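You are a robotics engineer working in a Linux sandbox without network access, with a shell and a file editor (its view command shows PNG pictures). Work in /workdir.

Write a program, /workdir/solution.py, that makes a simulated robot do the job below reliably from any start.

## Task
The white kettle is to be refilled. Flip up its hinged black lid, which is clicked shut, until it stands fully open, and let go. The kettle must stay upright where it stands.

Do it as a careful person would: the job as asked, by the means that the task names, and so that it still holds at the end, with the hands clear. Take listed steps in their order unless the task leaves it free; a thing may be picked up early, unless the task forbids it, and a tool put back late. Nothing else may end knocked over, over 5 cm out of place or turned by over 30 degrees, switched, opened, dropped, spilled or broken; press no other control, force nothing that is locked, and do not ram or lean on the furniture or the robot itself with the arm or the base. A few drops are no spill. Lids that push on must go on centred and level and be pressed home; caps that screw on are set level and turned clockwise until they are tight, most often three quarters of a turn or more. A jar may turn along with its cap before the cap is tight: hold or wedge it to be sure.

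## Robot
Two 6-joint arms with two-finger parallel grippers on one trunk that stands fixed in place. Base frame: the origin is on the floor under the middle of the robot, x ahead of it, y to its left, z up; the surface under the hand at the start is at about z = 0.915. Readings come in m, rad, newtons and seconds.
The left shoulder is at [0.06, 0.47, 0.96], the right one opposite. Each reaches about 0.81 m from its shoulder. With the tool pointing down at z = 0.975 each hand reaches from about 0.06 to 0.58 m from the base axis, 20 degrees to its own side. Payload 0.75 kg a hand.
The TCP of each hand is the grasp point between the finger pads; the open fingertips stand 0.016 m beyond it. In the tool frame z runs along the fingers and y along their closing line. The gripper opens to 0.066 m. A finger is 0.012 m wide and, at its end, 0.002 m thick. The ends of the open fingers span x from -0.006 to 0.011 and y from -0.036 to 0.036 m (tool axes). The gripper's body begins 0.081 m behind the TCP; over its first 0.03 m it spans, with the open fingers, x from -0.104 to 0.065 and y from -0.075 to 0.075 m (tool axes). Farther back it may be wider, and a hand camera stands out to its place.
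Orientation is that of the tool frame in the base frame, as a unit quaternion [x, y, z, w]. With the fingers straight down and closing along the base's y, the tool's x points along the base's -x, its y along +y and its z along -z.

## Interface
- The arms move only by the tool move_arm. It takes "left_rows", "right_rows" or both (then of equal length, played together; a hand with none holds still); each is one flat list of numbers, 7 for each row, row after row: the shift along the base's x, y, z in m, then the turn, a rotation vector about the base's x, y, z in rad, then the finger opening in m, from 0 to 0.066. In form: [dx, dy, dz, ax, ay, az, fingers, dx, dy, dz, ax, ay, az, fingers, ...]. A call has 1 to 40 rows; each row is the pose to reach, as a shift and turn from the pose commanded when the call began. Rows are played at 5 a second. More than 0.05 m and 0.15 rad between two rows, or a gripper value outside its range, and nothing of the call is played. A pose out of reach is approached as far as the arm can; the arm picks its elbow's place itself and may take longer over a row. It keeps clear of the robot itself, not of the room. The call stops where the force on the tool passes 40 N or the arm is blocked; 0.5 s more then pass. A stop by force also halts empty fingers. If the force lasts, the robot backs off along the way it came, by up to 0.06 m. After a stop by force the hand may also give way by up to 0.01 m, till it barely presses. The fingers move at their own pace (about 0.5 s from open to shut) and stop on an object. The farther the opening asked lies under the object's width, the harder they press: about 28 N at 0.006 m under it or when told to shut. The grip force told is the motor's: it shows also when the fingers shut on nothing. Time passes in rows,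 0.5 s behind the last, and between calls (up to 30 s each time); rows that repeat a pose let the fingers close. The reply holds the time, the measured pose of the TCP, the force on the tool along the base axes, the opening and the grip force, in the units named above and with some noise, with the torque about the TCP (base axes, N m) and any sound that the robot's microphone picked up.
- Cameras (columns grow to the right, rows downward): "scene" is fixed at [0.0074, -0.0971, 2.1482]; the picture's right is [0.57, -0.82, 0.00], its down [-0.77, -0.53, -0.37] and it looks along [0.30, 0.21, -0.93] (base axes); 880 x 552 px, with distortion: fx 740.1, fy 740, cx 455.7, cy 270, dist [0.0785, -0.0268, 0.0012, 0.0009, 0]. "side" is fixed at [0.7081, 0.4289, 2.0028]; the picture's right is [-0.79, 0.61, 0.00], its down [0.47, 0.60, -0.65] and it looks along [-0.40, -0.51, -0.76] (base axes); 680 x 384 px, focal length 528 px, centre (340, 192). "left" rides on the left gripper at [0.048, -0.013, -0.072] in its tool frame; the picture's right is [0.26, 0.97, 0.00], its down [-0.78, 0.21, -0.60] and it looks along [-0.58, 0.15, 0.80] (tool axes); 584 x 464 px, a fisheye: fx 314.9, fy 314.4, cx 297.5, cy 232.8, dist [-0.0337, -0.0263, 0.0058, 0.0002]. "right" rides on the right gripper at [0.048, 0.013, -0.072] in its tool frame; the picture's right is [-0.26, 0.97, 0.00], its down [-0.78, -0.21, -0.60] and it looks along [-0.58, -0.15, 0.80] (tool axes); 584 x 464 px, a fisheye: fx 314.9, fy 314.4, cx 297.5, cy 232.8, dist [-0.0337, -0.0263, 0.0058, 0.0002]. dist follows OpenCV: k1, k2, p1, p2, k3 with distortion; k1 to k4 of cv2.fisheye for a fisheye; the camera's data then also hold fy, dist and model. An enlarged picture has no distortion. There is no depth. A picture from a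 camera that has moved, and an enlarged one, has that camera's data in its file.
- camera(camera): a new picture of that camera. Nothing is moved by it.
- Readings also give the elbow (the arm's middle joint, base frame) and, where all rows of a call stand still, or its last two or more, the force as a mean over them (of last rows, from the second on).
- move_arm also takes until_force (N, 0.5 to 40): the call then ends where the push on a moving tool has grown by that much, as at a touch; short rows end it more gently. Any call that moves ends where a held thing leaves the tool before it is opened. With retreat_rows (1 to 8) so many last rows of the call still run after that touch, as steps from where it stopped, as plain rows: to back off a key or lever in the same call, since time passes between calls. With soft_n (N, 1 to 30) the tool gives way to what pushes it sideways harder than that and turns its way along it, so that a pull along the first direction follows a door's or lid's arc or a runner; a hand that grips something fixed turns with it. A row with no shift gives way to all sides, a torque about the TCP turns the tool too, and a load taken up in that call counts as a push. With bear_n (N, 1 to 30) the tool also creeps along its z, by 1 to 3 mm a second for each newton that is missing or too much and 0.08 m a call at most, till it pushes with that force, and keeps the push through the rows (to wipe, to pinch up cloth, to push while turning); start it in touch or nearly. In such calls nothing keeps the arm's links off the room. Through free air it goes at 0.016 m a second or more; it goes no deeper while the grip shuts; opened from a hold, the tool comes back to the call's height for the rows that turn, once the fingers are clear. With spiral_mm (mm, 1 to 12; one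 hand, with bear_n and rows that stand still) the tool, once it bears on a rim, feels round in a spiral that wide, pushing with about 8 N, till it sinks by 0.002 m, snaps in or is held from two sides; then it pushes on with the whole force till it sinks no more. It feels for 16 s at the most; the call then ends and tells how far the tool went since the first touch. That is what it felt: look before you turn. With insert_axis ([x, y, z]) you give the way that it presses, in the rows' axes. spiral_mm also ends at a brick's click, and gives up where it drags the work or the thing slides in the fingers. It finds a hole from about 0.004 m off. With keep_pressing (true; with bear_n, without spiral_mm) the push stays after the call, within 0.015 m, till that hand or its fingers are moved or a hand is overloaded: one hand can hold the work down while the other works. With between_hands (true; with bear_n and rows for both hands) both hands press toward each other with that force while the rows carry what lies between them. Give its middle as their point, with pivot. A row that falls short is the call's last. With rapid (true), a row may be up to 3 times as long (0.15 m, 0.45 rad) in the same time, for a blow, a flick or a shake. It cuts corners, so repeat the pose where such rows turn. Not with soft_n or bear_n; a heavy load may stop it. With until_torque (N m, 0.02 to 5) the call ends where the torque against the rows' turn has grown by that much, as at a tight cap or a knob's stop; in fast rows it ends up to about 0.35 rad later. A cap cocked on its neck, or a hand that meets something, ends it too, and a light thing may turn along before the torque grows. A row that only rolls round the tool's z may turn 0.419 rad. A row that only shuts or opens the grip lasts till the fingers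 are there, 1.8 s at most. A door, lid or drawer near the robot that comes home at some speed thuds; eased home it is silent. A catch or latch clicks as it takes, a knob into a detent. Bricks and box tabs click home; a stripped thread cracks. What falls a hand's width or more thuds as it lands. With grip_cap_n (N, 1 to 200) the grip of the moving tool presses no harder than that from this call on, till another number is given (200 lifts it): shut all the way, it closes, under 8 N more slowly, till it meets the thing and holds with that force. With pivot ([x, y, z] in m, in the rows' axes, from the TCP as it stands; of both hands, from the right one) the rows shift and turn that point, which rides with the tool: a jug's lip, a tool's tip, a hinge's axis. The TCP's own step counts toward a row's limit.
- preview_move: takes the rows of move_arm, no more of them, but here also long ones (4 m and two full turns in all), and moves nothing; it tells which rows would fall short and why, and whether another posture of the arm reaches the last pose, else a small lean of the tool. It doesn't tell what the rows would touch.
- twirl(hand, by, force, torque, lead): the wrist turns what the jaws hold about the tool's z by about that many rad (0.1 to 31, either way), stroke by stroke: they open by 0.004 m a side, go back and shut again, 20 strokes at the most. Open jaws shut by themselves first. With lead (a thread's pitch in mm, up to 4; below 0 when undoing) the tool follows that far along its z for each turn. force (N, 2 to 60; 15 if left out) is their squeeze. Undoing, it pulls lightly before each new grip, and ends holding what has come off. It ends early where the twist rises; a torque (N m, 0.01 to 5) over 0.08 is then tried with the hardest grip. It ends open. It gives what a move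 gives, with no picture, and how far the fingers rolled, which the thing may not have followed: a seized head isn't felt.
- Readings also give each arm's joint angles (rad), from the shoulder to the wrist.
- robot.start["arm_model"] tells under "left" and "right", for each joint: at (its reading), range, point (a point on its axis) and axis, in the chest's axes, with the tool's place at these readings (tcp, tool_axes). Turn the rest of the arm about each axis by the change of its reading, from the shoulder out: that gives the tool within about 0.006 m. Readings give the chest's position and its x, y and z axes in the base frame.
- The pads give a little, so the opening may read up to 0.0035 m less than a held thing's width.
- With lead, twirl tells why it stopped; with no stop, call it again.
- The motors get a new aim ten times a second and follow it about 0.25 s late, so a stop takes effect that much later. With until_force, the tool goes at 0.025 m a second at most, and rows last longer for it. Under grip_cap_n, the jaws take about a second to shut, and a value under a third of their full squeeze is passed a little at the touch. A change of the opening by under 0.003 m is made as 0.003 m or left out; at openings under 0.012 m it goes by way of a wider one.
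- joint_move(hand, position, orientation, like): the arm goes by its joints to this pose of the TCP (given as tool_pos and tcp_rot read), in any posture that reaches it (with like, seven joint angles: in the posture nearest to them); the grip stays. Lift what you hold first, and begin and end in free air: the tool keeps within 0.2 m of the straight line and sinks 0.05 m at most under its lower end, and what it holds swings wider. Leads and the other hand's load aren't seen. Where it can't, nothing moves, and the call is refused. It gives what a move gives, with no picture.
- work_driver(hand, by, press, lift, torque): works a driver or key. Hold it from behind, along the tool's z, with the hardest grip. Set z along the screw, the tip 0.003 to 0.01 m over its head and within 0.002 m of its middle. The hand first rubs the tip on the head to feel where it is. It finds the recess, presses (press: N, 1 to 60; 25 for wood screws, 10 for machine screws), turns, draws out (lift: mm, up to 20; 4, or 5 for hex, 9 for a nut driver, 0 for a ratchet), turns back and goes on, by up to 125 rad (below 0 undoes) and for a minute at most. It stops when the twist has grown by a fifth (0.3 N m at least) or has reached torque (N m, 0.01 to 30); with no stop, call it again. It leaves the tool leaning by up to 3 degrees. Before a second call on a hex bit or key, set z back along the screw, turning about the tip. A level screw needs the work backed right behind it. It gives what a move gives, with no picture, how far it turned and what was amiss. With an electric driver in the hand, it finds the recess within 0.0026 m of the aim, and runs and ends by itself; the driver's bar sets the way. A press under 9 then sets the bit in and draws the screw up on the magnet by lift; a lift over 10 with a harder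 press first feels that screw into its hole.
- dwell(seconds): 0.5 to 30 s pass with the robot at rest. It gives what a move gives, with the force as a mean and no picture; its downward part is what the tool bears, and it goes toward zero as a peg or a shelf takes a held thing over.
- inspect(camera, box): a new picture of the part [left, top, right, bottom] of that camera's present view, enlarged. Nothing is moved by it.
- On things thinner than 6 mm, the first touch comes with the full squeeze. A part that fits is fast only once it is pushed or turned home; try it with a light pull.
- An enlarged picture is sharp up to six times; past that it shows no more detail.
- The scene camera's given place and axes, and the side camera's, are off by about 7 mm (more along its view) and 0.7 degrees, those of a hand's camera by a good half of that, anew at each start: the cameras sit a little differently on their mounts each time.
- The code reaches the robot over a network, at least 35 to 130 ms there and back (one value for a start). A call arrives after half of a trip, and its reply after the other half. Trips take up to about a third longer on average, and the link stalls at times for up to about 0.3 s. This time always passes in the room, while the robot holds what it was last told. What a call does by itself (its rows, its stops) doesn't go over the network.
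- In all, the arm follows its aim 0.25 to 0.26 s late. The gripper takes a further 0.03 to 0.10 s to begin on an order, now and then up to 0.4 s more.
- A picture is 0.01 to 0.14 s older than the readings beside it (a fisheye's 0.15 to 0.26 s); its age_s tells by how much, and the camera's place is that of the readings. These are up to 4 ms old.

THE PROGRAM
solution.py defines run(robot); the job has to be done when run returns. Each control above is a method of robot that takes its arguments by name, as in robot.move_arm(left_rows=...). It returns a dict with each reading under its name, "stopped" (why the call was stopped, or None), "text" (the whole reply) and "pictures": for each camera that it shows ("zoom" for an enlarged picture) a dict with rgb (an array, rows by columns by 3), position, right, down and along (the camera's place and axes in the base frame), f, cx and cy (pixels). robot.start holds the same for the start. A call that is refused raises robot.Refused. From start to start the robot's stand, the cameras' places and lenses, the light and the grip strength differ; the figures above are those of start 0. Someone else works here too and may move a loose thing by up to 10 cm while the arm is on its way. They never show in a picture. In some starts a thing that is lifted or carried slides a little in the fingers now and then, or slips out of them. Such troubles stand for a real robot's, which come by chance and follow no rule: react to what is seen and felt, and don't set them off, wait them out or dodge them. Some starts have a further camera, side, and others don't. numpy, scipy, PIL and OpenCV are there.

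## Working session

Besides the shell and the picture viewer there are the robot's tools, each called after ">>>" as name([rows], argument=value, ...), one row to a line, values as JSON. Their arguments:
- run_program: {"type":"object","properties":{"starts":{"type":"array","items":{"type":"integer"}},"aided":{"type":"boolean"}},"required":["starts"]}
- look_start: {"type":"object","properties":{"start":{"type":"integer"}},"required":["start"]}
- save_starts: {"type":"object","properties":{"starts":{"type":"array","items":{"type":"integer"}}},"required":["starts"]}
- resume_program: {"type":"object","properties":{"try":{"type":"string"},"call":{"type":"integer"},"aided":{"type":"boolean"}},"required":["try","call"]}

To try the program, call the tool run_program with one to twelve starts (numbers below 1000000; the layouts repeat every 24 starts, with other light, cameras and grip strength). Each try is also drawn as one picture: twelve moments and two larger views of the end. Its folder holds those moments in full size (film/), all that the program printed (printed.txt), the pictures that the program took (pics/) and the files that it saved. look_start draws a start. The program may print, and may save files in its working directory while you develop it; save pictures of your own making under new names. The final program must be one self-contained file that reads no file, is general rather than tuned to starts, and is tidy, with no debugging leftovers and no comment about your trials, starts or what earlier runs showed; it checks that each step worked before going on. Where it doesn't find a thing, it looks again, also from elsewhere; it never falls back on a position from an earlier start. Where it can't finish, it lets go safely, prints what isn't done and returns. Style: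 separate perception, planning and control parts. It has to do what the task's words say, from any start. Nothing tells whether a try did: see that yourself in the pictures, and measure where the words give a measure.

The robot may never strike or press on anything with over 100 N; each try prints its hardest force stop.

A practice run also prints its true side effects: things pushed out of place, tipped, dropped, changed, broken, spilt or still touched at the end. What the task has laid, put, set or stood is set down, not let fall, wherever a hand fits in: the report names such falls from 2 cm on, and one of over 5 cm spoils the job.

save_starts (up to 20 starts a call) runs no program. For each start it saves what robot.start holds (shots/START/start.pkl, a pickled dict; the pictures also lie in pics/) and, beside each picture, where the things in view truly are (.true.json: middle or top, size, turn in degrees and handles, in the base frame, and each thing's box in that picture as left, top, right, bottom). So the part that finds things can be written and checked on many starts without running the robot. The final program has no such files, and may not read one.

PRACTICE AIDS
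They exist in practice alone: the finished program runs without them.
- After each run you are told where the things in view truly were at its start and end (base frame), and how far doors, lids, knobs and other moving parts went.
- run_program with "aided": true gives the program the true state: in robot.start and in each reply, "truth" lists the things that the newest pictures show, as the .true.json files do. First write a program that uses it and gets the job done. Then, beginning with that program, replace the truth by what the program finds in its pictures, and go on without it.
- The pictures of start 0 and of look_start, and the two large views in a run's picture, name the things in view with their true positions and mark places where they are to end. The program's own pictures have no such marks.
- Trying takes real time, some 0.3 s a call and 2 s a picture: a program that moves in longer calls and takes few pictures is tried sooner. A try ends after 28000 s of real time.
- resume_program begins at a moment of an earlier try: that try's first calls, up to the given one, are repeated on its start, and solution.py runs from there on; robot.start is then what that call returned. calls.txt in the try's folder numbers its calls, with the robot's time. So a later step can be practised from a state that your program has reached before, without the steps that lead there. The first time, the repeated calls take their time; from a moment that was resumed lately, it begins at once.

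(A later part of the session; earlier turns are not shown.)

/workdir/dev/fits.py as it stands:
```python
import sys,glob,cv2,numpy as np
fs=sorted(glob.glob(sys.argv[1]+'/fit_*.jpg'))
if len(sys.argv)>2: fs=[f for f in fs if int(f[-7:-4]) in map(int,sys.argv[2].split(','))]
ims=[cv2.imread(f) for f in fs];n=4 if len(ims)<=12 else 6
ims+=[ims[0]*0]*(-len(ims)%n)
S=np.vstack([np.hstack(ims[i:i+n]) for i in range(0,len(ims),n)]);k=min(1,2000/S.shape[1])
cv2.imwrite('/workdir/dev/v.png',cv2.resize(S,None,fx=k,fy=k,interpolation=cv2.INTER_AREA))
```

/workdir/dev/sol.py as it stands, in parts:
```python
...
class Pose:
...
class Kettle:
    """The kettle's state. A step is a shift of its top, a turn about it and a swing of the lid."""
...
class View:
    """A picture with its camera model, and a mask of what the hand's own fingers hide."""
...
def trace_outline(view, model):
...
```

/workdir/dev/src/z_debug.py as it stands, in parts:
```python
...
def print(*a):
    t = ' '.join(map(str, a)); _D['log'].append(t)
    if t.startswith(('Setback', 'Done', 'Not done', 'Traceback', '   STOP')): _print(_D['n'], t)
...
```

```bash
cd /workdir; cut -c1-190 runs/017_start3/log.txt; echo; head -145 runs/017_start5/log.txt | cut -c1-190
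```

```text
1 search_kettle sup 0.67 knob [ 0.4462 -0.0887  1.1282] rot [-0.1  0.4  0.9] lid -0.2 3.5s TRUE lid -0.0 k None yaw None tilt None
plan left [-54.  22.  80.] post [ 0.25 -0.15  1.15] overview [0.3  0.07 1.16]
2   move r err [-2.3 -0.9 -3.5] [-0.7 -0.1 -0.2] lead [ -7   3 -14   8 -11  -9] F 16 w 0.0661 str 0.437  
3 search_kettle sup 0.64 knob [ 0.4328 -0.0867  1.1308] rot [-0.3  1.8 -0.6] lid -0.6 2.6s TRUE lid -0.0 k [0.44, -0.039, 1.013] yaw 90.0 tilt 0
4   move l err [-1.4 -0.5 -5. ] [ 0.6 -0.1  0. ] lead [ -3   4 -19   5   3 -10] F 19 w 0.0661 str 0.520  
6 slack [ 2 10  3  2  0  4] lead [-4 -2 -8 -1  1 -3]
7 search_kettle sup 0.63 knob [ 0.4367 -0.0836  1.1424] rot [ 0.2 -0.4 -1.2] lid -0.3 2.9s TRUE lid -0.0 k [0.44, -0.039, 1.013] yaw 90.0 tilt 0
8   move l err [0.4 0.4 0.6] [ 0.  -0.1 -0.2] lead [ -1  -2   0 -11   0  14] F 8 w 0.0661 str 0.495  
9 find_fingers sup 0.66 [ 0.3  1.  -4.9] 0.4s TRUE lid -0.0 k [0.44, -0.039, 1.013] yaw 90.0 tilt 0
10 track sup 0.63 knob 0.56 knob [ 0.4418 -0.0833  1.1387] rot [-0.  -1.2 -0.5] lid -0.3 in tool [  4.9   4.2 100.2] TRUE lid -0.0 k [0.44, -0.039, 1.013] yaw 90.0 tilt 0
11   move l err [-0.2  0.7 -5.9] [0.4 0.7 0.2] lead [ -1  -3 -17 -15  -1  15] F 19 w 0.0661 str 0.516  
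12 track sup 0.53 knob 0.70 knob [ 0.4414 -0.0833  1.1386] rot [-0.1 -1.4 -0.3] lid -0.3 in tool [-4.1 -0.5 49.2] TRUE lid -0.0 k [0.44, -0.039, 1.013] yaw 90.0 tilt 0
13   move l err [ 1.2 -0.4  1.2] [-0.4 -0.7  0. ] lead [  3  -3 -20  -4  15   5] F 23 w 0.0661 str 0.534  
14 track sup 0.56 knob 0.66 knob [ 0.4415 -0.0827  1.1392] rot [-0.3 -1.6 -0.9] lid -0.3 in tool [ 3.3 -0.3 19.8] TRUE lid -0.0 k [0.44, -0.039, 1.013] yaw 90.0 tilt 0
15   move l err [-1.7 -1.   0.5] [-0.2  0.2  0.1] lead [ -4  -2 -20   8  14 -11] F 25 w 0.0661 str 0.544  
16 track sup 0.52 knob 0.35 knob [ 0.4415 -0.0818  1.1391] rot [-0.6 -1.5 -2.3] lid -0.3 in tool [2.8 2.4 5.7] TRUE lid -0.0 k [0.44, -0.039, 1.013] yaw 90.0 tilt 0
17   move l err [ 0.2 -0.7  1.2] [ 0.1  0.  -0.2] lead [ -3 -26  -2  -3   5   2] F 19 w 0.0661 str 0.544  
18 track sup 0.56 knob 0.49 knob [ 0.4415 -0.083   1.1393] rot [-1.8 -2.6 -1.1] lid -0.3 in tool [ 2.8 -0.4  6.6] TRUE lid -0.0 k [0.44, -0.039, 1.013] yaw 90.0 tilt 0
19 watch sup 0.61 lid 0.66 LID -0.7 foot [0. 0. 0.] rot [0. 0. 0.] TRUE lid -0.0 k [0.44, -0.039, 1.013] yaw 90.0 tilt 0
21   move l err [ 1.9 -0.  -4. ] [0.5 0.6 0.3] lead [  0 -33  -2   4  -1  -5] F 20 w 0.0228 str 0.542  
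22 watch sup 0.61 lid 0.66 LID -0.6 foot [1.5 0.3 0.3] rot [ 0.1 -0.1  1.1] TRUE lid -0.0 k [0.441, -0.038, 1.013] yaw 92.0 tilt 0
23   move l err [ 1.6 -0.3 -3.6] [0.4 0.4 0.1] lead [  2 -40   3   2  -8  -8] F 24 w 0.0228 str 0.541  
24 watch sup 0.61 lid 0.67 LID -0.7 foot [1.7 0.3 0.3] rot [ 0.1 -0.1  1.3] TRUE lid -0.0 k [0.441, -0.038, 1.013] yaw 92.0 tilt 0
25   move l err [ 1.8 -0.1 -3.6] [ 0.1  0.2 -0. ] lead [  6 -46   2 -14  -4  10] F 20 w 0.0228 str 0.540  
26 watch sup 0.62 lid 0.67 LID -0.4 foot [1.9 0.4 0.2] rot [ 0.1 -0.2  1.5] TRUE lid 0.0 k [0.441, -0.038, 1.013] yaw 92.0 tilt 0
27   move l err [ 1.8  0.  -3.7] [-0.  -0.2  0.2] lead [  7 -49  -7  -4  10   2] F 27 w 0.0228 str 0.539  
28 watch sup 0.62 lid 0.68 LID -0.7 foot [1.7 0.6 0.4] rot [ 0.1 -0.1  1.7] TRUE lid 0.0 k [0.441, -0.038, 1.013] yaw 92.0 tilt 0
29   move l err [-0.3  0.3 -2.8] [ 0.5  0.  -0.1] lead [  7 -49 -18  -1   7   1] F 10 w 0.0228 str 0.540  
30 watch sup 0.62 lid 0.67 LID -0.7 foot [1.7 0.1 0.8] rot [-0.1 -0.5  1.4] TRUE lid 0.1 k [0.44, -0.038, 1.013] yaw 91.0 tilt 0
31   move l err [ 1.2  0.7 -2.9] [0.2 0.2 0.4] lead [  8 -51 -21  11   6 -10] F 9 w 0.0228 str 0.540  
32 watch sup 0.60 lid 0.63 LID -0.3 foot [1.8 0.8 0.9] rot [ 0.  -0.5  1.9] TRUE lid 0.4 k [0.44, -0.038, 1.013] yaw 92.0 tilt 0
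33   move l err [-1.3 -0.3 -2.8] [ 0.7  0.1 -0.2] lead [  2 -52 -21  13  -4 -10] F 13 w 0.0228 str 0.540  
34 watch sup 0.62 lid 0.66 LID -0.6 foot [ 1.3 -0.5  1.3] rot [-0.  -0.8  1.4] TRUE lid 0.6 k [0.44, -0.039, 1.013] yaw 91.0 tilt 1
35   move l err [0.7 0.6 1.7] [-0.5  0.3  0.2] lead [  4 -51 -20   5  -3  -9] F 14 w 0.0228 str 0.540  
36 watch sup 0.61 lid 0.61 LID 5.1 foot [ 1.1 -0.6 -0.4] rot [-0.1  0.1  1.1] TRUE lid 4.7 k [0.44, -0.039, 1.013] yaw 91.0 tilt 0
37   move l err [3.1 0.9 4.8] [ 0.  -1.5 -0.2] lead [  9 -52  -4  -3   1  18] F 16 w 0.0228 str 0.537  
38 watch sup 0.60 lid 0.49 LID 19.6 foot [ 2.2 -2.1 -0.8] rot [-0.2  0.2  0.5] TRUE lid 19.2 k [0.442, -0.041, 1.013] yaw 90.0 tilt 0
39   move l err [2.2 1.4 4.3] [-0.4 -0.8  0.7] lead [ 10 -49  -2  10  16  11] F 25 w 0.0228 str 0.531  
40 watch sup 0.61 lid 0.58 LID 33.1 foot [ 2.3 -2.7 -0.1] rot [ 0.  -0.3  1. ] TRUE lid 33.4 k [0.441, -0.042, 1.013] yaw 90.0 tilt 0
41   move l err [-0.9 -1.1  2.2] [-0.4  0.   0.2] lead [  6 -48   0   8  23   8] F 25 w 0.0224 str 0.525  
42 watch sup 0.59 lid 0.60 LID 46.1 foot [ 1.8 -3.2  0.4] rot [ 0.1 -0.6  1.2] TRUE lid 46.0 k [0.44, -0.043, 1.014] yaw 89.0 tilt 1
43   move l err [-2.1 -0.8  1.2] [-0.6  0.2 -0.2] lead [  3 -46  -6 -13  23  22] F 22 w 0.0224 str 0.517  
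44 watch sup 0.60 lid 0.64 LID 57.5 foot [ 1.1 -4.   0.8] rot [-0.3 -0.8  1.4] TRUE lid 57.6 k [0.44, -0.043, 1.014] yaw 89.0 tilt 1
45   move l err [-4.6 -0.8  1.8] [ 0.5 -0.1 -0.4] lead [ -3 -18  -7   8  22   5] F 4 w 0.0213 str 0.512  
46 watch sup 0.62 lid 0.62 LID 70.9 foot [ 0.2 -1.3  0.2] rot [ 0.2 -0.2  2.2] TRUE lid 70.1 k [0.438, -0.041, 1.014] yaw 91.0 tilt 1
47   move l err [-0.6  0.9 -0.7] [ 0.  -0.2 -0.3] lead [  0 -17 -10   8  14  10] F 5 w 0.0213 str 0.507  
48 watch sup 0.60 lid 0.61 LID 80.3 foot [-0.3 -1.4 -0.6] rot [-0.2  0.4  2.4] TRUE lid 80.0 k [0.439, -0.04, 1.013] yaw 91.0 tilt 0
49   move l err [-1.2 -1.  -0.5] [ 0.  -0.4  0.1] lead [ -4 -15 -14   4  18  21] F 1 w 0.0213 str 0.506  
50 watch sup 0.60 lid 0.64 LID 81.3 foot [-0.2 -1.4 -0.8] rot [-0.2  0.5  2.8] TRUE lid 81.2 k [0.44, -0.04, 1.013] yaw 91.0 tilt 0
52   move l err [-1.4 -1.   7.8] [-0.9  0.3 -0.3] lead [ -7 -33  -2  -9  14   1] F 19 w 0.0452 str 0.461  
54 watch sup 0.61 lid 0.70 LID 81.7 foot [ 0.1 -1.2 -0.9] rot [-0.1  0.5  3.2] TRUE lid 81.7 k [0.44, -0.04, 1.013] yaw 91.0 tilt 0
55   move l err [0.9 4.7 4.8] [-0.6 -0.4  1. ] lead [  1   7 -22  -2  17   4] F 21 w 0.0661 str 0.521  
56   move l err [-1.  -0.5  3.4] [-0.2 -0.1  0. ] lead [ -2   8 -11  -6   7  -4] F 14 w 0.0661 str 0.468  
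57   move r err [ 0.4 -0.7  0.9] [ 0.3 -0.8  0.2] lead [ -7  10 -16   1   7  -7] F 17 w 0.0661 str 0.465  
Done: the lid stands fully open, the kettle is upright and the hands are clear.

1 search_kettle sup 0.68 knob [ 0.4418 -0.0286  1.1353] rot [ 0.4 -0.3 -0.1] lid -0.4 3.7s TRUE lid -0.0 k None yaw None tilt None
plan left [-48.  26.  80.] post [ 0.25 -0.11  1.15] overview [0.29 0.12 1.16]
2   move r err [-1.6  0.3 -3.8] [-0.4 -0.1  0.1] lead [ -2   3 -15   2  -1  -3] F 15 w 0.066 str 0.460  
3 search_kettle sup 0.67 knob [ 0.4384 -0.0394  1.1398] rot [-2.   0.  -0.9] lid -0.5 2.6s TRUE lid -0.0 k [0.44, 0.011, 1.013] yaw 90.0 tilt 0
4   move l err [-1.5  0.5 -3.9] [ 0.5 -0.1 -0.3] lead [  0   7 -18   0   1  -2] F 18 w 0.066 str 0.488  
6 slack [ 1 14 10  2  6  1] lead [ -7   7 -18   3  10  -7]
7 search_kettle sup 0.65 knob [ 0.4359 -0.0355  1.1289] rot [-1.9  4.3  0. ] lid -0.6 2.7s TRUE lid -0.0 k [0.44, 0.011, 1.013] yaw 90.0 tilt 0
8   move l err [ 1.3  0.  -2.2] [0.2 0.  0.1] lead [ -5   4 -19   4  -3  -4] F 17 w 0.066 str 0.482  
9 find_fingers sup 0.67 [-2.4 -1.1  4.1] 0.3s TRUE lid -0.0 k [0.44, 0.011, 1.013] yaw 90.0 tilt 0
10 track sup 0.64 knob 0.57 knob [ 0.444  -0.0254  1.1357] rot [-2.5  3.9  1.2] lid -0.6 in tool [-5.6 10.9 88.9] TRUE lid -0.0 k [0.44, 0.011, 1.013] yaw 90.0 tilt 0
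11   move l err [ 0.9 -1.1  0.4] [-0.5 -0.2  0.1] lead [ -5   1 -19  11   7 -10] F 20 w 0.066 str 0.499  
12 track sup 0.64 knob 0.68 knob [ 0.4462 -0.0248  1.1381] rot [-2.6  3.6  1.7] lid -0.6 in tool [ 0.6  2.  49.6] TRUE lid -0.0 k [0.44, 0.011, 1.013] yaw 90.0 tilt 0
13   move l err [-0.2  2.1 -2.3] [0.5 0.2 0.1] lead [ -3   5 -26   9  14 -11] F 22 w 0.066 str 0.514  
14 track sup 0.60 knob 0.69 knob [ 0.4466 -0.0235  1.1378] rot [-2.5  3.7  2.1] lid -0.6 in tool [-0.4 -0.4 21. ] TRUE lid -0.0 k [0.44, 0.011, 1.013] yaw 90.0 tilt 0
15   move l err [ 0.2 -1.1  0.3] [-0.1 -0.1 -0.2] lead [ -3   2 -22   5   4  -3] F 22 w 0.066 str 0.523  
16 track sup 0.60 knob 0.69 knob [ 0.4472 -0.0235  1.139 ] rot [-2.9  3.3  1.2] lid -0.6 in tool [1.4 1.  5.1] TRUE lid -0.0 k [0.44, 0.011, 1.013] yaw 90.0 tilt 0
17 watch sup 0.63 lid 0.67 LID -0.7 foot [0. 0. 0.] rot [0. 0. 0.] TRUE lid -0.0 k [0.44, 0.011, 1.013] yaw 90.0 tilt 0
19   move l err [-2.  -0.6 -3.3] [ 0.2  0.6 -0.2] lead [ -4  -4 -22  12  16 -15] F 14 w 0.0228 str 0.525  
20 watch sup 0.64 lid 0.67 LID -0.5 foot [-1.3 -0.6  0.1] rot [-0.   0.  -0.6] TRUE lid -0.0 k [0.439, 0.011, 1.013] yaw 89.0 tilt 0
21   move l err [-1.5 -0.7 -3.5] [ 0.4  0.6 -0.3] lead [ -5 -23 -24  -7  -3  -1] F 17 w 0.0228 str 0.525  
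22 watch sup 0.65 lid 0.66 LID -0.4 foot [-1.4 -0.6  0.2] rot [ 0.1 -0.1 -0.7] TRUE lid 0.1 k [0.439, 0.011, 1.013] yaw 89.0 tilt 0
23   move l err [-0.5 -0.1 -3.2] [0.4 0.7 0.3] lead [ -7 -35 -22   1 -14 -15] F 11 w 0.0228 str 0.525  
24 watch sup 0.64 lid 0.68 LID -0.2 foot [ 0.  -0.7  0.6] rot [-0.2 -0.2 -0.2] TRUE lid 0.1 k [0.44, 0.011, 1.013] yaw 90.0 tilt 0
25   move l err [ 0.5 -1.5 -3.5] [ 0.  -0.2 -0.3] lead [ -7 -39  -9  -1  -1  -8] F 22 w 0.0228 str 0.524  
26 watch sup 0.64 lid 0.68 LID -0.6 foot [-0.3 -1.   0.5] rot [ 0.1  0.2 -0.3] TRUE lid 0.0 k [0.44, 0.011, 1.013] yaw 90.0 tilt 0
27   move l err [-0.9  0.9 -2.8] [ 0.6  0.5 -0. ] lead [ -4 -39 -30 -10   0  -1] F 19 w 0.0228 str 0.526  
28 watch sup 0.64 lid 0.68 LID -0.5 foot [ 0.2 -0.9  0.9] rot [-0.4 -0.2  0.1] TRUE lid 0.1 k [0.44, 0.012, 1.013] yaw 90.0 tilt 1
29   move l err [ 2.   1.4 -2.2] [0.4 0.1 0.3] lead [ -4 -42 -10  -3 -17  -7] F 15 w 0.0228 str 0.525  
30 watch sup 0.64 lid 0.68 LID -0.3 foot [ 1.  -1.1  1.7] rot [-0.8  0.1  0.7] TRUE lid 0.1 k [0.442, 0.012, 1.014] yaw 91.0 tilt 1
31   move l err [ 1.8  0.9 -2.1] [ 0.1 -0.4  0.2] lead [  0 -42 -24  16  -5 -19] F 13 w 0.0228 str 0.524  
32 watch sup 0.63 lid 0.66 LID -0.4 foot [ 1.5 -1.6  1.6] rot [-0.7  0.2  0.8] TRUE lid 0.2 k [0.442, 0.011, 1.014] yaw 91.0 tilt 1
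33   move l err [-0.   0.1 -3.1] [ 0.5 -0.1 -0.2] lead [  0 -43 -43  13   9  -9] F 24 w 0.0228 str 0.525  
34 watch sup 0.63 lid 0.66 LID -0.5 foot [ 1.  -1.7  1. ] rot [-0.5 -0.1  0.6] TRUE lid 0.1 k [0.441, 0.011, 1.013] yaw 90.0 tilt 1
35   move l err [ 0.3  0.1 -0.7] [0.2 0.4 0.2] lead [  1 -46 -38   9  -1 -10] F 30 w 0.0228 str 0.526  
36 watch sup 0.63 lid 0.67 LID -0.5 foot [ 0.8 -3.6  1.8] rot [-1.  -0.2  0.6] TRUE lid 0.2 k [0.441, 0.008, 1.014] yaw 91.0 tilt 2
37   move l err [ 0.3 -0.9  0.9] [-0.4  0.1 -0.1] lead [ -1 -48 -34   5 -10 -10] F 13 w 0.0228 str 0.527  
38 watch sup 0.64 lid 0.67 LID -0.3 foot [  0.7 -11.8   4. ] rot [-2.8 -0.3  0.3] TRUE lid 0.2 k [0.441, 0.002, 1.016] yaw 90.0 tilt 4
39   move l err [ 0.1 -0.8  1.4] [-0.3 -0.1  0.1] lead [ -3 -48 -22   6   7 -18] F 12 w 0.0228 str 0.527  
40 watch sup 0.63 lid 0.68 LID -0.4 foot [  1.6 -18.1   6.3] rot [-4.4 -0.4  0.6] TRUE lid 0.1 k [0.441, 0.001, 1.016] yaw 91.0 tilt 5
41   move l err [-0.4 -0.6  0.7] [ 0.2 -0.5 -0.4] lead [ -3 -48 -15   8  10  -6] F 15 w 0.0228 str 0.526  
42   move l err [-0.5 -1.2  3.6] [-0.3 -0.6 -0.4] lead [ -1 -47  -9  -2  16   9] F 24 w 0.0228 str 0.527  
43   move l err [-0.7 -0.9  5.8] [-0.9 -0.5  0.2] lead [ -8 -36  -7  13  14 -13] F 28 w 0.0228 str 0.525  
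44   move l err [-3.4 -1.9  4.7] [-0.3 -0.4 -0.7] lead [-12 -10  -4   1  15   3] F 5 w 0.0228 str 0.524  
45   move l err [-2.3  0.6  5.9] [-0.4  0.4  0.1] lead [-14  -3 -14  -6  13   2] F 18 w 0.0228 str 0.527  
46   move l err [0.5 0.  6.1] [-1.1 -0.9  0. ] lead [-10   4   1   3  22  -7] F 22 w 0.0228 str 0.525  
47   move l err [-0.9  1.   6.1] [-0.3 -0.5  0.2] lead [-13  12   3  20  21 -21] F 21 w 0.0228 str 0.524  
48   move l err [-1.3  0.   5.9] [-0.6 -0.2 -0.4] lead [-12  18 -12   1  36   0] F 10 w 0.0228 str 0.526  
49   move l err [-0.7 -0.1  5.6] [-0.7 -0.1  0.1] lead [-13  23  13  -1  24  -7] F 26 w 0.0228 str 0.526  
50   move l err [-0.9 -0.2  4.5] [-0.4 -0.5  0.1] lead [-16  28  13   8  39 -14] F 30 w 0.0228 str 0.525  
51   move l err [-1.7 -0.1  4.1] [-0.1 -0.1 -0.3] lead [-17  32  18  -2  23  -4] F 26 w 0.0228 str 0.524  
53   move l err [  7.4   2.4 -22.9] [2.9 1.2 0.8] lead [  1 -33  -6  12  19 -11] F 20 w 0.045 str 0.480  
55   move l err [-3.3  0.6  5.7] [-0.9  0.1 -0.8] lead [ -1 -21 -22   5  13  -6] F 11 w 0.066 str 0.492  
56   move l err [-1.2 -0.5  3.7] [-0.2 -0.2 -0.2] lead [ -2  10 -11  -4   4  -2] F 17 w 0.066 str 0.468  
57   move r err [-1.  -2.1  3.4] [ 0.3 -0.2  0.1] lead [ 3  5 -4 -4 -1  3] F 16 w 0.066 str 0.468  
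Setback: the kettle came up with its lid.
58 search_kettle sup 0.69 knob [ 0.4437 -0.0445  1.1354] rot [ 0.3 -0.4 -0.5] lid -0.3 4.1s TRUE lid -0.0 k None yaw None tilt None
plan left [-54.  26.  80.] post [ 0.24 -0.11  1.15] overview [0.3  0.11 1.16]
59   move r err [-4.4  2.  -3.6] [-0.1 -0.2  0.4] lead [ -4   5 -18   6  -2  -4] F 16 w 0.066 str 0.464  
60 search_kettle sup 0.67 knob [ 0.4394 -0.0546  1.1414] rot [-2.  -0.2 -1. ] lid -0.3 2.7s TRUE lid -0.0 k [0.442, -0.004, 1.013] yaw 90.0 tilt 0
61   move l err [ 1.8 -0.4 -3.5] [ 0.2 -0.1  0.2] lead [  1   6 -19   2   0  -5] F 18 w 0.066 str 0.496  
63 slack [ 1 14  9  3  5  0] lead [ -6   6 -18   1   8  -4]
64 search_kettle sup 0.67 knob [ 0.4367 -0.048   1.135 ] rot [-2.1  4.1 -0.1] lid -0.3 2.7s TRUE lid -0.0 k [0.442, -0.004, 1.013] yaw 90.0 tilt 0
65   move l err [ 0.9 -0.2 -0.3] [-0.3 -0.   0.1] lead [ -4   5 -22   1   7   0] F 14 w 0.066 str 0.489  
66 find_fingers sup 0.68 [-2.7 -1.2  4.3] 0.4s TRUE lid -0.0 k [0.442, -0.004, 1.013] yaw 90.0 tilt 0
67 track sup 0.66 knob 0.62 knob [ 0.4459 -0.0416  1.1394] rot [-2.8  3.4  0.3] lid -0.3 in tool [-2.3 10.3 93.1] TRUE lid -0.0 k [0.442, -0.004, 1.013] yaw 90.0 tilt 0
68   move l err [ 0.2 -0.3 -1.6] [0.3 0.1 0. ] lead [ -5   3 -20   6   3  -5] F 20 w 0.066 str 0.508  
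69 track sup 0.62 knob 0.62 knob [ 0.4478 -0.0404  1.1405] rot [-2.9  3.6  0.5] lid -0.3 in tool [-0.7  1.9 49.6] TRUE lid -0.0 k [0.442, -0.004, 1.013] yaw 90.0 tilt 0
70   move l err [ 1.2  1.1 -1.5] [ 0.2 -0.   0.2] lead [ -3   3 -24  12  15  -9] F 24 w 0.066 str 0.524  
71 track sup 0.57 knob 0.67 knob [ 0.4492 -0.0391  1.141 ] rot [-2.9  3.2  0.5] lid -0.3 in tool [ 0.1  0.1 20. ] TRUE lid -0.0 k [0.442, -0.004, 1.013] yaw 90.0 tilt 0
72   move l err [-0.4 -1.   0.6] [-0.2  0.2 -0.2] lead [  0   0 -19   0   2  -2] F 23 w 0.066 str 0.532  
73 track sup 0.59 knob 0.67 knob [ 0.4487 -0.0391  1.1412] rot [-2.8  3.2 -0.1] lid -0.3 in tool [2.8 0.6 5.3] TRUE lid -0.0 k [0.442, -0.004, 1.013] yaw 90.0 tilt 0
74 watch sup 0.66 lid 0.68 LID -0.5 foot [0. 0. 0.] rot [0. 0. 0.] TRUE lid -0.0 k [0.442, -0.004, 1.013] yaw 90.0 tilt 0
76   move l err [-1.7 -0.4 -3.6] [ 0.2  0.6 -0. ] lead [ -4   1 -27  -2  18  -5] F 23 w 0.0231 str 0.535  
77 watch sup 0.65 lid 0.68 LID -0.5 foot [-0.6 -0.2  0.1] rot [-0.   0.  -0.4] TRUE lid 0.0 k [0.442, -0.005, 1.013] yaw 89.0 tilt 0
78   move l err [-0.6 -0.2 -3.6] [0.6 0.3 0. ] lead [ -6 -14 -28  -2   7 -10] F 27 w 0.0231 str 0.536  
79 watch sup 0.66 lid 0.68 LID -0.4 foot [-0.7 -0.2  0.1] rot [-0.1  0.  -0.4] TRUE lid 0.1 k [0.442, -0.005, 1.013] yaw 89.0 tilt 0
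80   move l err [-0.3 -0.2 -3.3] [ 0.6  0.4 -0.4] lead [ -4 -34 -25  -9 -11   4] F 13 w 0.0231 str 0.536  
81 watch sup 0.65 lid 0.68 LID -0.5 foot [-1.1 -0.2  0.6] rot [ 0.   0.2 -0.7] TRUE lid 0.1 k [0.442, -0.005, 1.013] yaw 89.0 tilt 0
82   move l err [ 1.3  0.6 -2.8] [ 0.4 -0.   0.3] lead [ -1 -36 -16  -1 -11  -6] F 13 w 0.0231 str 0.536  
83 watch sup 0.64 lid 0.67 LID -0.4 foot [-0.2 -1.   1.1] rot [-0.4  0.3 -0.1] TRUE lid 0.1 k [0.443, -0.005, 1.013] yaw 90.0 tilt 1
84   move l err [ 0.7 -0.  -2.7] [ 0.3 -0.1  0. ] lead [ -4 -39 -28  11  -9  -5] F 8 w 0.0231 str 0.535  
85 watch sup 0.64 lid 0.68 LID -0.4 foot [ 0.2 -1.7  1.1] rot [-0.5  0.3 -0. ] TRUE lid 0.2 k [0.443, -0.005, 1.013] yaw 89.0 tilt 1
86   move l err [ 0.5 -0.5 -2.6] [ 0.1  0.1 -0.2] lead [  0 -42 -32   2   3   4] F 15 w 0.0231 str 0.535  
87 watch sup 0.65 lid 0.68 LID -0.4 foot [ 0.2 -2.3  1. ] rot [-0.5  0.2 -0.1] TRUE lid 0.1 k [0.443, -0.006, 1.013] yaw 89.0 tilt 1
88   move l err [ 1.5  0.1 -2.7] [0.3 0.3 0.2] lead [  1 -48 -29  -1  -2  -2] F 7 w 0.0231 str 0.536  
89 watch sup 0.65 lid 0.68 LID -0.4 foot [ 0.9 -2.2  1.2] rot [-0.6  0.1  0.4] TRUE lid 0.2 k [0.443, -0.006, 1.013] yaw 90.0 tilt 1
90   move l err [ 0.8  0.1 -2.7] [0.2 0.3 0.2] lead [  2 -52 -16  10 -15  -8] F 16 w 0.0231 str 0.536  
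91 watch sup 0.65 lid 0.69 LID -0.4 foot [ 0.9 -2.3  1.2] rot [-0.7  0.   0.4] TRUE lid 0.2 k [0.443, -0.006, 1.013] yaw 90.0 tilt 1
92   move l err [-1.1 -1.1 -2.5] [ 0.3  0.1 -0.4] lead [  1 -54 -12   1 -17   2] F 14 w 0.0231 str 0.536  
93 watch sup 0.66 lid 0.68 LID -0.4 foot [ 0.2 -3.2  1. ] rot [-0.6 -0.1 -0. ] TRUE lid 0.2 k [0.442, -0.007, 1.013] yaw 89.0 tilt 1
94   move l err [ 0.8 -0.6 -2. ] [ 0.  -0.1  0. ] lead [  1 -57 -25  -5 -11   3] F 16 w 0.0231 str 0.536  
95 watch sup 0.66 lid 0.69 LID -0.4 foot [ 0.6 -5.1  1.8] rot [-1.1 -0.1  0.1] TRUE lid 0.2 k [0.443, -0.008, 1.014] yaw 90.0 tilt 1
96   move l err [-0.2 -1.1 -1.9] [ 0.  -0.  -0.3] lead [ -1 -60 -32  -9   2  16] F 19 w 0.0231 str 0.536  
97 watch sup 0.66 lid 0.69 LID -0.4 foot [ 0.2 -5.3  1.7] rot [-1.2  0.  -0.2] TRUE lid 0.1 k [0.442, -0.008, 1.014] yaw 89.0 tilt 1
98   move l err [ 0.8  1.3 -1.2] [0.4 0.5 0.4] lead [  3 -62 -29  -5 -10   2] F 28 w 0.0231 str 0.537  
99 watch sup 0.66 lid 0.68 LID -0.5 foot [ 0.8 -5.2  2.7] rot [-1.6 -0.   0.4] TRUE lid 0.2 k [0.443, -0.007, 1.014] yaw 90.0 tilt 2
100   move l err [-1.9 -1.5 10.2] [-1.6 -0.5  0.3] lead [ -3 -47  -7   5  -4 -14] F 15 w 0.0228 str 0.536  
101   move l err [-1.5  0.3  7.5] [-0.1 -1.4 -0.5] lead [ -7 -17  -4   0  10   4] F 5 w 0.0228 str 0.536  
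102   move l err [-1.3  0.3  7.8] [-0.7 -0.7 -0.2] lead [-8 -9  0  3 14 10] F 7 w 0.0228 str 0.536  
103   move l err [-1.6  0.8  5.5] [-0.6 -0.2  0.1] lead [-10   1  -4  -1  20   2] F 7 w 0.0231 str 0.536  
104   move l err [-1.7  0.1  5.7] [-0.5 -0.1 -0. ] lead [-12   7 -17   6  17  -2] F 21 w 0.0231 str 0.537  
105   move l err [-1.9 -1.7  4.8] [-0.7 -0.4 -0.4] lead [-14  11   3  -9  15  11] F 15 w 0.0231 str 0.536  
106   move l err [-1.4 -1.1  4.1] [-0.7 -0.   0.2] lead [-18  14   5 -10  31  -2] F 16 w 0.0231 str 0.536  
107   move l err [-1.  -0.5  1.8] [-0.3 -0.  -0. ] lead [-19  16   5 -11  33  -4] F 25 w 0.0231 str 0.536 CLICK 
108   move l err [-1.1  0.7  2.8] [ 0.1  0.  -0.2] lead [-19  20  -9  -7  24  -1] F 16 w 0.0231 str 0.537  
109   move l err [ 0.1 -0.7  2.3] [-0.3 -0.7  0.2] lead [-20  22   8   1  26 -11] F 30 w 0.0231 str 0.535  
110   move l err [-1.7 -1.3  0.8] [-0.2  0.3 -0.3] lead [-24  21  10  -2  34  -7] F 16 w 0.0231 str 0.535  
111   move l err [-0.2  0.3  1.1] [ 0.   0.1 -0. ] lead [-24  -6  14  -9  18  -7] F 32 w 0.0231 str 0.533  
113   move l err [  8.4  -0.5 -16.7] [1.8 1.4 0.4] lead [ -3 -35   1  -1   9   1] F 21 w 0.045 str 0.488  
115   move l err [ 1.3 -0.2  6.7] [-0.5 -0.8  0.1] lead [ -2 -30 -11   3  10   0] F 8 w 0.066 str 0.500  
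116   move l err [-4.6 -0.2  3.5] [-0.2 -0.3  0. ] lead [ -2  12 -11  -2   1   1] F 18 w 0.066 str 0.466  
117   move r err [ 0.7 -0.7  3.8] [ 0.3 -0.7  0.2] lead [-5  7 -5  0  4 -2] F 15 w 0.066 str 0.468  
Setback: the catch did not give.
118 search_kettle sup 0.68 knob [ 0.4424 -0.0545  1.1343] rot [ 0.4 -0.3 -1.6] lid -0.3 4.0s TRUE lid -0.0 k None yaw None tilt None
plan left [-48.  22.  80.] post [ 0.25 -0.13  1.15] overview [0.29 0.09 1.16]
119   move r err [-2.8  0.4 -3.4] [-0.7 -0.  -0. ] lead [ -9   3 -11  11 -12  -6] F 15 w 0.066 str 0.445  
120 search_kettle sup 0.67 knob [ 0.439  -0.0648  1.1397] rot [-2.  -0.1 -2.3] lid -0.5 2.5s TRUE lid -0.0 k [0.442, -0.014, 1.013] yaw 88.0 tilt 0
121   move l err [ 0.7 -1.1 -3.9] [ 0.2 -0.1  0.4] lead [ -3   9 -20   6   1  -8] F 19 w 0.066 str 0.505  
123 slack [ 0 13  8  5  5  0] lead [ -6   5 -17   0   8  -2]
124 search_kettle sup 0.67 knob [ 0.435  -0.0566  1.1304] rot [-1.8  4.3 -1.5] lid -0.8 2.6s TRUE lid -0.0 k [0.442, -0.014, 1.013] yaw 88.0 tilt 0
125   move l err [ 0.6  0.1 -1.5] [0.1 0.1 0.2] lead [ -6   3  -1   9  -3 -12] F 10 w 0.066 str 0.478  
126 find_fingers sup 0.67 [-2.6 -1.2  4.3] 0.4s TRUE lid -0.0 k [0.442, -0.014, 1.013] yaw 88.0 tilt 0
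127 track sup 0.65 knob 0.65 knob [ 0.4469 -0.0491  1.1352] rot [-2.5  3.9  0.2] lid -0.8 in tool [-5.6 12.6 94.6] TRUE lid -0.0 k [0.442, -0.014, 1.013] yaw 88.0 tilt 0
128   move l err [ 0.7 -0.8 -1.4] [-0.1 -0.2  0.1] lead [ -7   0 -20  21   5 -22] F 21 w 0.066 str 0.501  
129 track sup 0.62 knob 0.70 knob [ 0.4483 -0.0479  1.1372] rot [-2.9  3.5  0.1] lid -0.8 in tool [-0.6  1.4 48.7] TRUE lid -0.0 k [0.442, -0.014, 1.013] yaw 88.0 tilt 0
130   move l err [-0.9  0.2 -0.4] [-0.2  0.4  0.1] lead [ -7   2 -22  30  10 -29] F 24 w 0.066 str 0.517  
131 track sup 0.53 knob 0.67 knob [ 0.4485 -0.0471  1.1383] rot [-3.4  3.3 -0.8] lid -0.8 in tool [ 0.5  1.2 20.6] TRUE lid -0.0 k [0.442, -0.014, 1.013] yaw 88.0 tilt 0
132   move l err [ 0.6 -0.6 -1.1] [ 0.2 -0.  -0.1] lead [ -7  -2 -18  25   0 -21] F 22 w 0.066 str 0.525  
133 track sup 0.50 knob 0.32 knob [ 0.4464 -0.0448  1.1406] rot [-5.4  0.2 -0.2] lid -0.8 in tool [ 0.4 -0.4  1. ] TRUE lid -0.0 k [0.442, -0.014, 1.013] yaw 88.0 tilt 0
135   move l err [ 3.3  0.7 -4.1] [ 0.7 -0.2  0.4] lead [ -2 -37   1  28  10 -24] F 20 w 0.045 str 0.475  
137   move l err [-1.3  1.5  2.8] [-0.7  0.2  0.3] lead [  0   1 -23   5  13  -5] F 18 w 0.066 str 0.505  
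138   move l err [-2.6 -0.2  6.1] [ 0.2 -0.8 -0.2] lead [ -5  12 -10  -1   4  -4] F 17 w 0.066 str 0.468  
139   move r err [ 0.5 -1.5  1.5] [ 0.8 -0.8 -0. ] lead [  0   9 -10  -4   4   0] F 16 w 0.066 str 0.466  
Setback: the worker lost sight of the lid.
140 search_kettle sup 0.68 knob [ 0.4424 -0.0546  1.1336] rot [ 0.5 -0.3 -1.7] lid -0.6 3.8s TRUE lid -0.0 k None yaw None tilt None
plan left [-48.  22.  80.] post [ 0.25 -0.13  1.15] overview [0.29 0.09 1.16]
141   move r err [-2.1  2.1 -2.6] [-0.2  0.  -0.1] lead [ -2   3 -13   4  -4  -7] F 12 w 0.066 str 0.446  
142 search_kettle sup 0.68 knob [ 0.4395 -0.0639  1.1412] rot [-1.7 -0.2 -2.2] lid -0.4 2.5s TRUE lid -0.0 k [0.442, -0.014, 1.013] yaw 88.0 tilt 0
143   move l err [ 2.4 -0.  -4.8] [0.3 0.1 0.3] lead [  0   8 -20   0   2  -7] F 19 w 0.066 str 0.505  
145 slack [ 0 15 10  5  6  0] lead [ -7   9 -21   1  11 -10]
146 search_kettle sup 0.67 knob [ 0.4353 -0.057   1.1302] rot [-1.6  4.3 -1.5] lid -0.7 2.5s TRUE lid -0.0 k [0.442, -0.014, 1.013] yaw 88.0 tilt 0
147   move l err [ 1.7 -0.5 -4.7] [ 1.  -0.2  0. ] lead [-6  1  1 11 -7 -7] F 7 w 0.066 str 0.479  
148 find_fingers sup 0.67 [-2.5 -1.   4.2] 0.3s TRUE lid -0.0 k [0.442, -0.014, 1.013] yaw 88.0 tilt 0
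149 track sup 0.65 knob 0.66 knob [ 0.447  -0.0491  1.1354] rot [-2.6  3.8 -0.5] lid -0.7 in tool [-8.7 11.7 91.8] TRUE lid -0.0 k [0.442, -0.014, 1.013] yaw 88.0 tilt 0
150   move l err [ 1.1 -0.8  1.1] [-0.8  0.3  0.3] lead [ -5  -1 -17  23   1 -24] F 20 w 0.066 str 0.501  
```

```bash
cd /workdir; python3 dev/fits.py runs/017_start5 16,40,127,129,131,133,153,155; grep -h -A12 'switch' shots/5/pics/*.true.json | head -40; ls dev/p; sed -n 1,60p dev/p/t5.py
```

```text
m1.py
m2.py
par.pkl
par2.pkl
t1.py
t2.py
t3.py
t4.py
t5.py
t6.py
views1.pkl
views2.pkl
from m2 import *
V=pickle.load(open('views1.pkl','rb'))+pickle.load(open('views2.pkl','rb'))
p=dict(PAR);p.update(h_z0=178,h_z0b=176,h_z1=42,h_z1b=48,h_r=10.5,lid_front=-41,foot_h=14,foot_r=75,h_c0=32)
p=pickle.load(open('par.pkl','rb'));p.update(white_top=191.3,ring_top=196,ring_r=59.5,r5=59.3,lid_low=197,lid_z=199,lid_y=0,knob_z=222,knob_y=-13,bar_y=62,bar_z=199,spout_up=0,stem_flare=.5);p0=dict(p);keys=list(p);sd={k:5. for k in keys};sd.update(knob_z=.1,knob_y=.1,bar_y=.3,bar_z=.3,ring_top=.1,lid_p=.2,knob_p=.2,spout=1,h_c0=15,h_c1=15,spout_w=10,spout_h=10,lid_y=.05,spout_up=.05,ring_r=1,lid_low=.3,white_top=.1)
S=np.array([sd[k] for k in keys])
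for i,v in enumerate(V): v[2]=fit(v[0],*build(p),v[2],[.01]*3+[.05]*3+[1e-4],sig=(8,6,4,3,2,2),mask=v[1])[0]
for s in (2.5,2,2,2,1.5,1.5,1.5,1.2,1.2,1.2,1,1,1,1):
    Q,lab=build(p);dQ=np.stack([(build({**p,k:p[k]+.01})[0]-Q).mean(1)/.01 for k in keys],1)
    n=len(keys);A=np.zeros((n+7*len(V),)*2);b=np.zeros(len(A));sc=[]
    for i,v in enumerate(V):
        pic,mask,pose=v;f=1.5 if i>8 else 1
        pose,o=fit(pic,Q,lab,pose,[.01]*3+[.05]*3+[1e-4],sig=(s*f,),mask=mask);v[2]=pose;v[:]=v[:3]
        G=o['G']@pose[0];m=o['li']>=6;G[m]=G[m]@rx(pose[2])
        Js=np.einsum('nj,nkj->nk',G,dQ[o['face']]);J=np.c_[Js,o['J']];w=o['c']/(f*f*(s*s+1))/3;idx=np.r_[:n,n+7*i:n+7*i+7]
        A[np.ix_(idx,idx)]+=J.T@(w[:,None]*J)+np.diag(np.r_[np.zeros(n),1/np.array([.01]*3+[.05]*3+[1e-4])**2]);b[idx]+=J.T@(w*o['m']);sc.append(o['c'].mean())
    A[:n,:n]+=np.diag(1/S**2);b[:n]-=np.array([p[k]-p0[k] for k in keys])/S**2
    e=np.zeros(len(A));e[keys.index('h_y1')]=e[keys.index('h_r')]=1
    d=np.linalg.solve(A,b)
    for k,x in zip(keys,d):p[k]+=x
    for i,v in enumerate(V):v[2]=moved(v[2],d[n+7*i:][:7])
    print(s,np.mean(sc).round(3))
print({k:round(float(x),2) for k,x in p.items()});pickle.dump(p,open('par2.pkl','wb'))
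Q,lab=build(p);ims=[]
for i,(pic,mask,pose) in enumerate(V):
    pose,o=fit(pic,Q,lab,pose,[.01]*3+[.05]*3+[1e-4],sig=(1.2,1.2),mask=mask);ims.append(draw(pic,o)[::-1,::-1])
cv2.imwrite('/workdir/dev/v.png',np.vstack([np.hstack(ims[:4]),np.hstack(ims[4:8]),np.hstack([ims[i] for i in(9,10,14,18)])])[...,::-1])
```

View /workdir/dev/v.png

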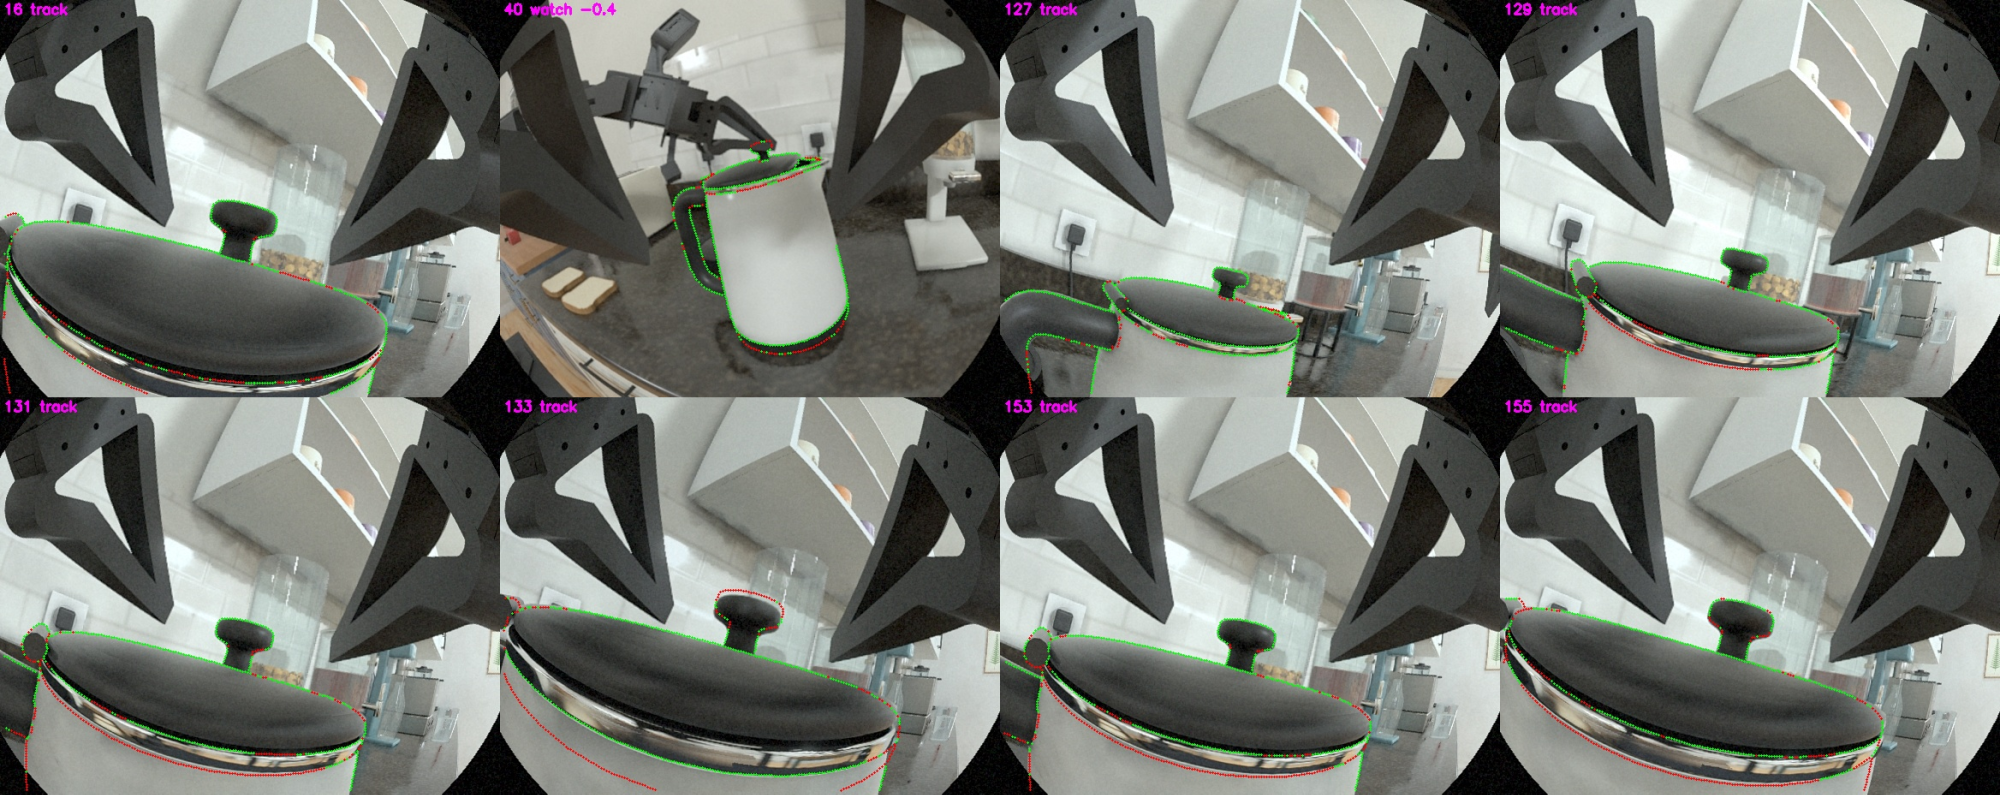

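```bash
cd /workdir; cat > dev/v2.py <<'E'
import sys,pickle; sys.path.insert(0,'dev')
from sol import *
T=pickle.load(open(sys.argv[1]+'/tracks.pkl','rb')); print(len(T))
ims=[]
for i in map(int,sys.argv[2].split(',')):
    pic,p,R,a,tp,tR,ce,w=T[i]; v=View(pic,tR@ce); k=Kettle(Pose(p,R),a); S=3
    im=(255*(v.rgb/255.)**.55).astype(np.uint8)
    im=cv2.resize(im,None,fx=S,fy=S,interpolation=cv2.INTER_CUBIC)
    o=trace_outline(v,k)
    for x,y in (o.pixels+.5)*S: cv2.circle(im,(int(x),int(y)),1,(255,0,0),-1)
    ims.append(im[:260*S][::-1,::-1,::-1])
cv2.imwrite('dev/v.png',np.vstack(ims))
E
python3 dev/v2.py runs/017_start5 3,10
```

```text
20
```

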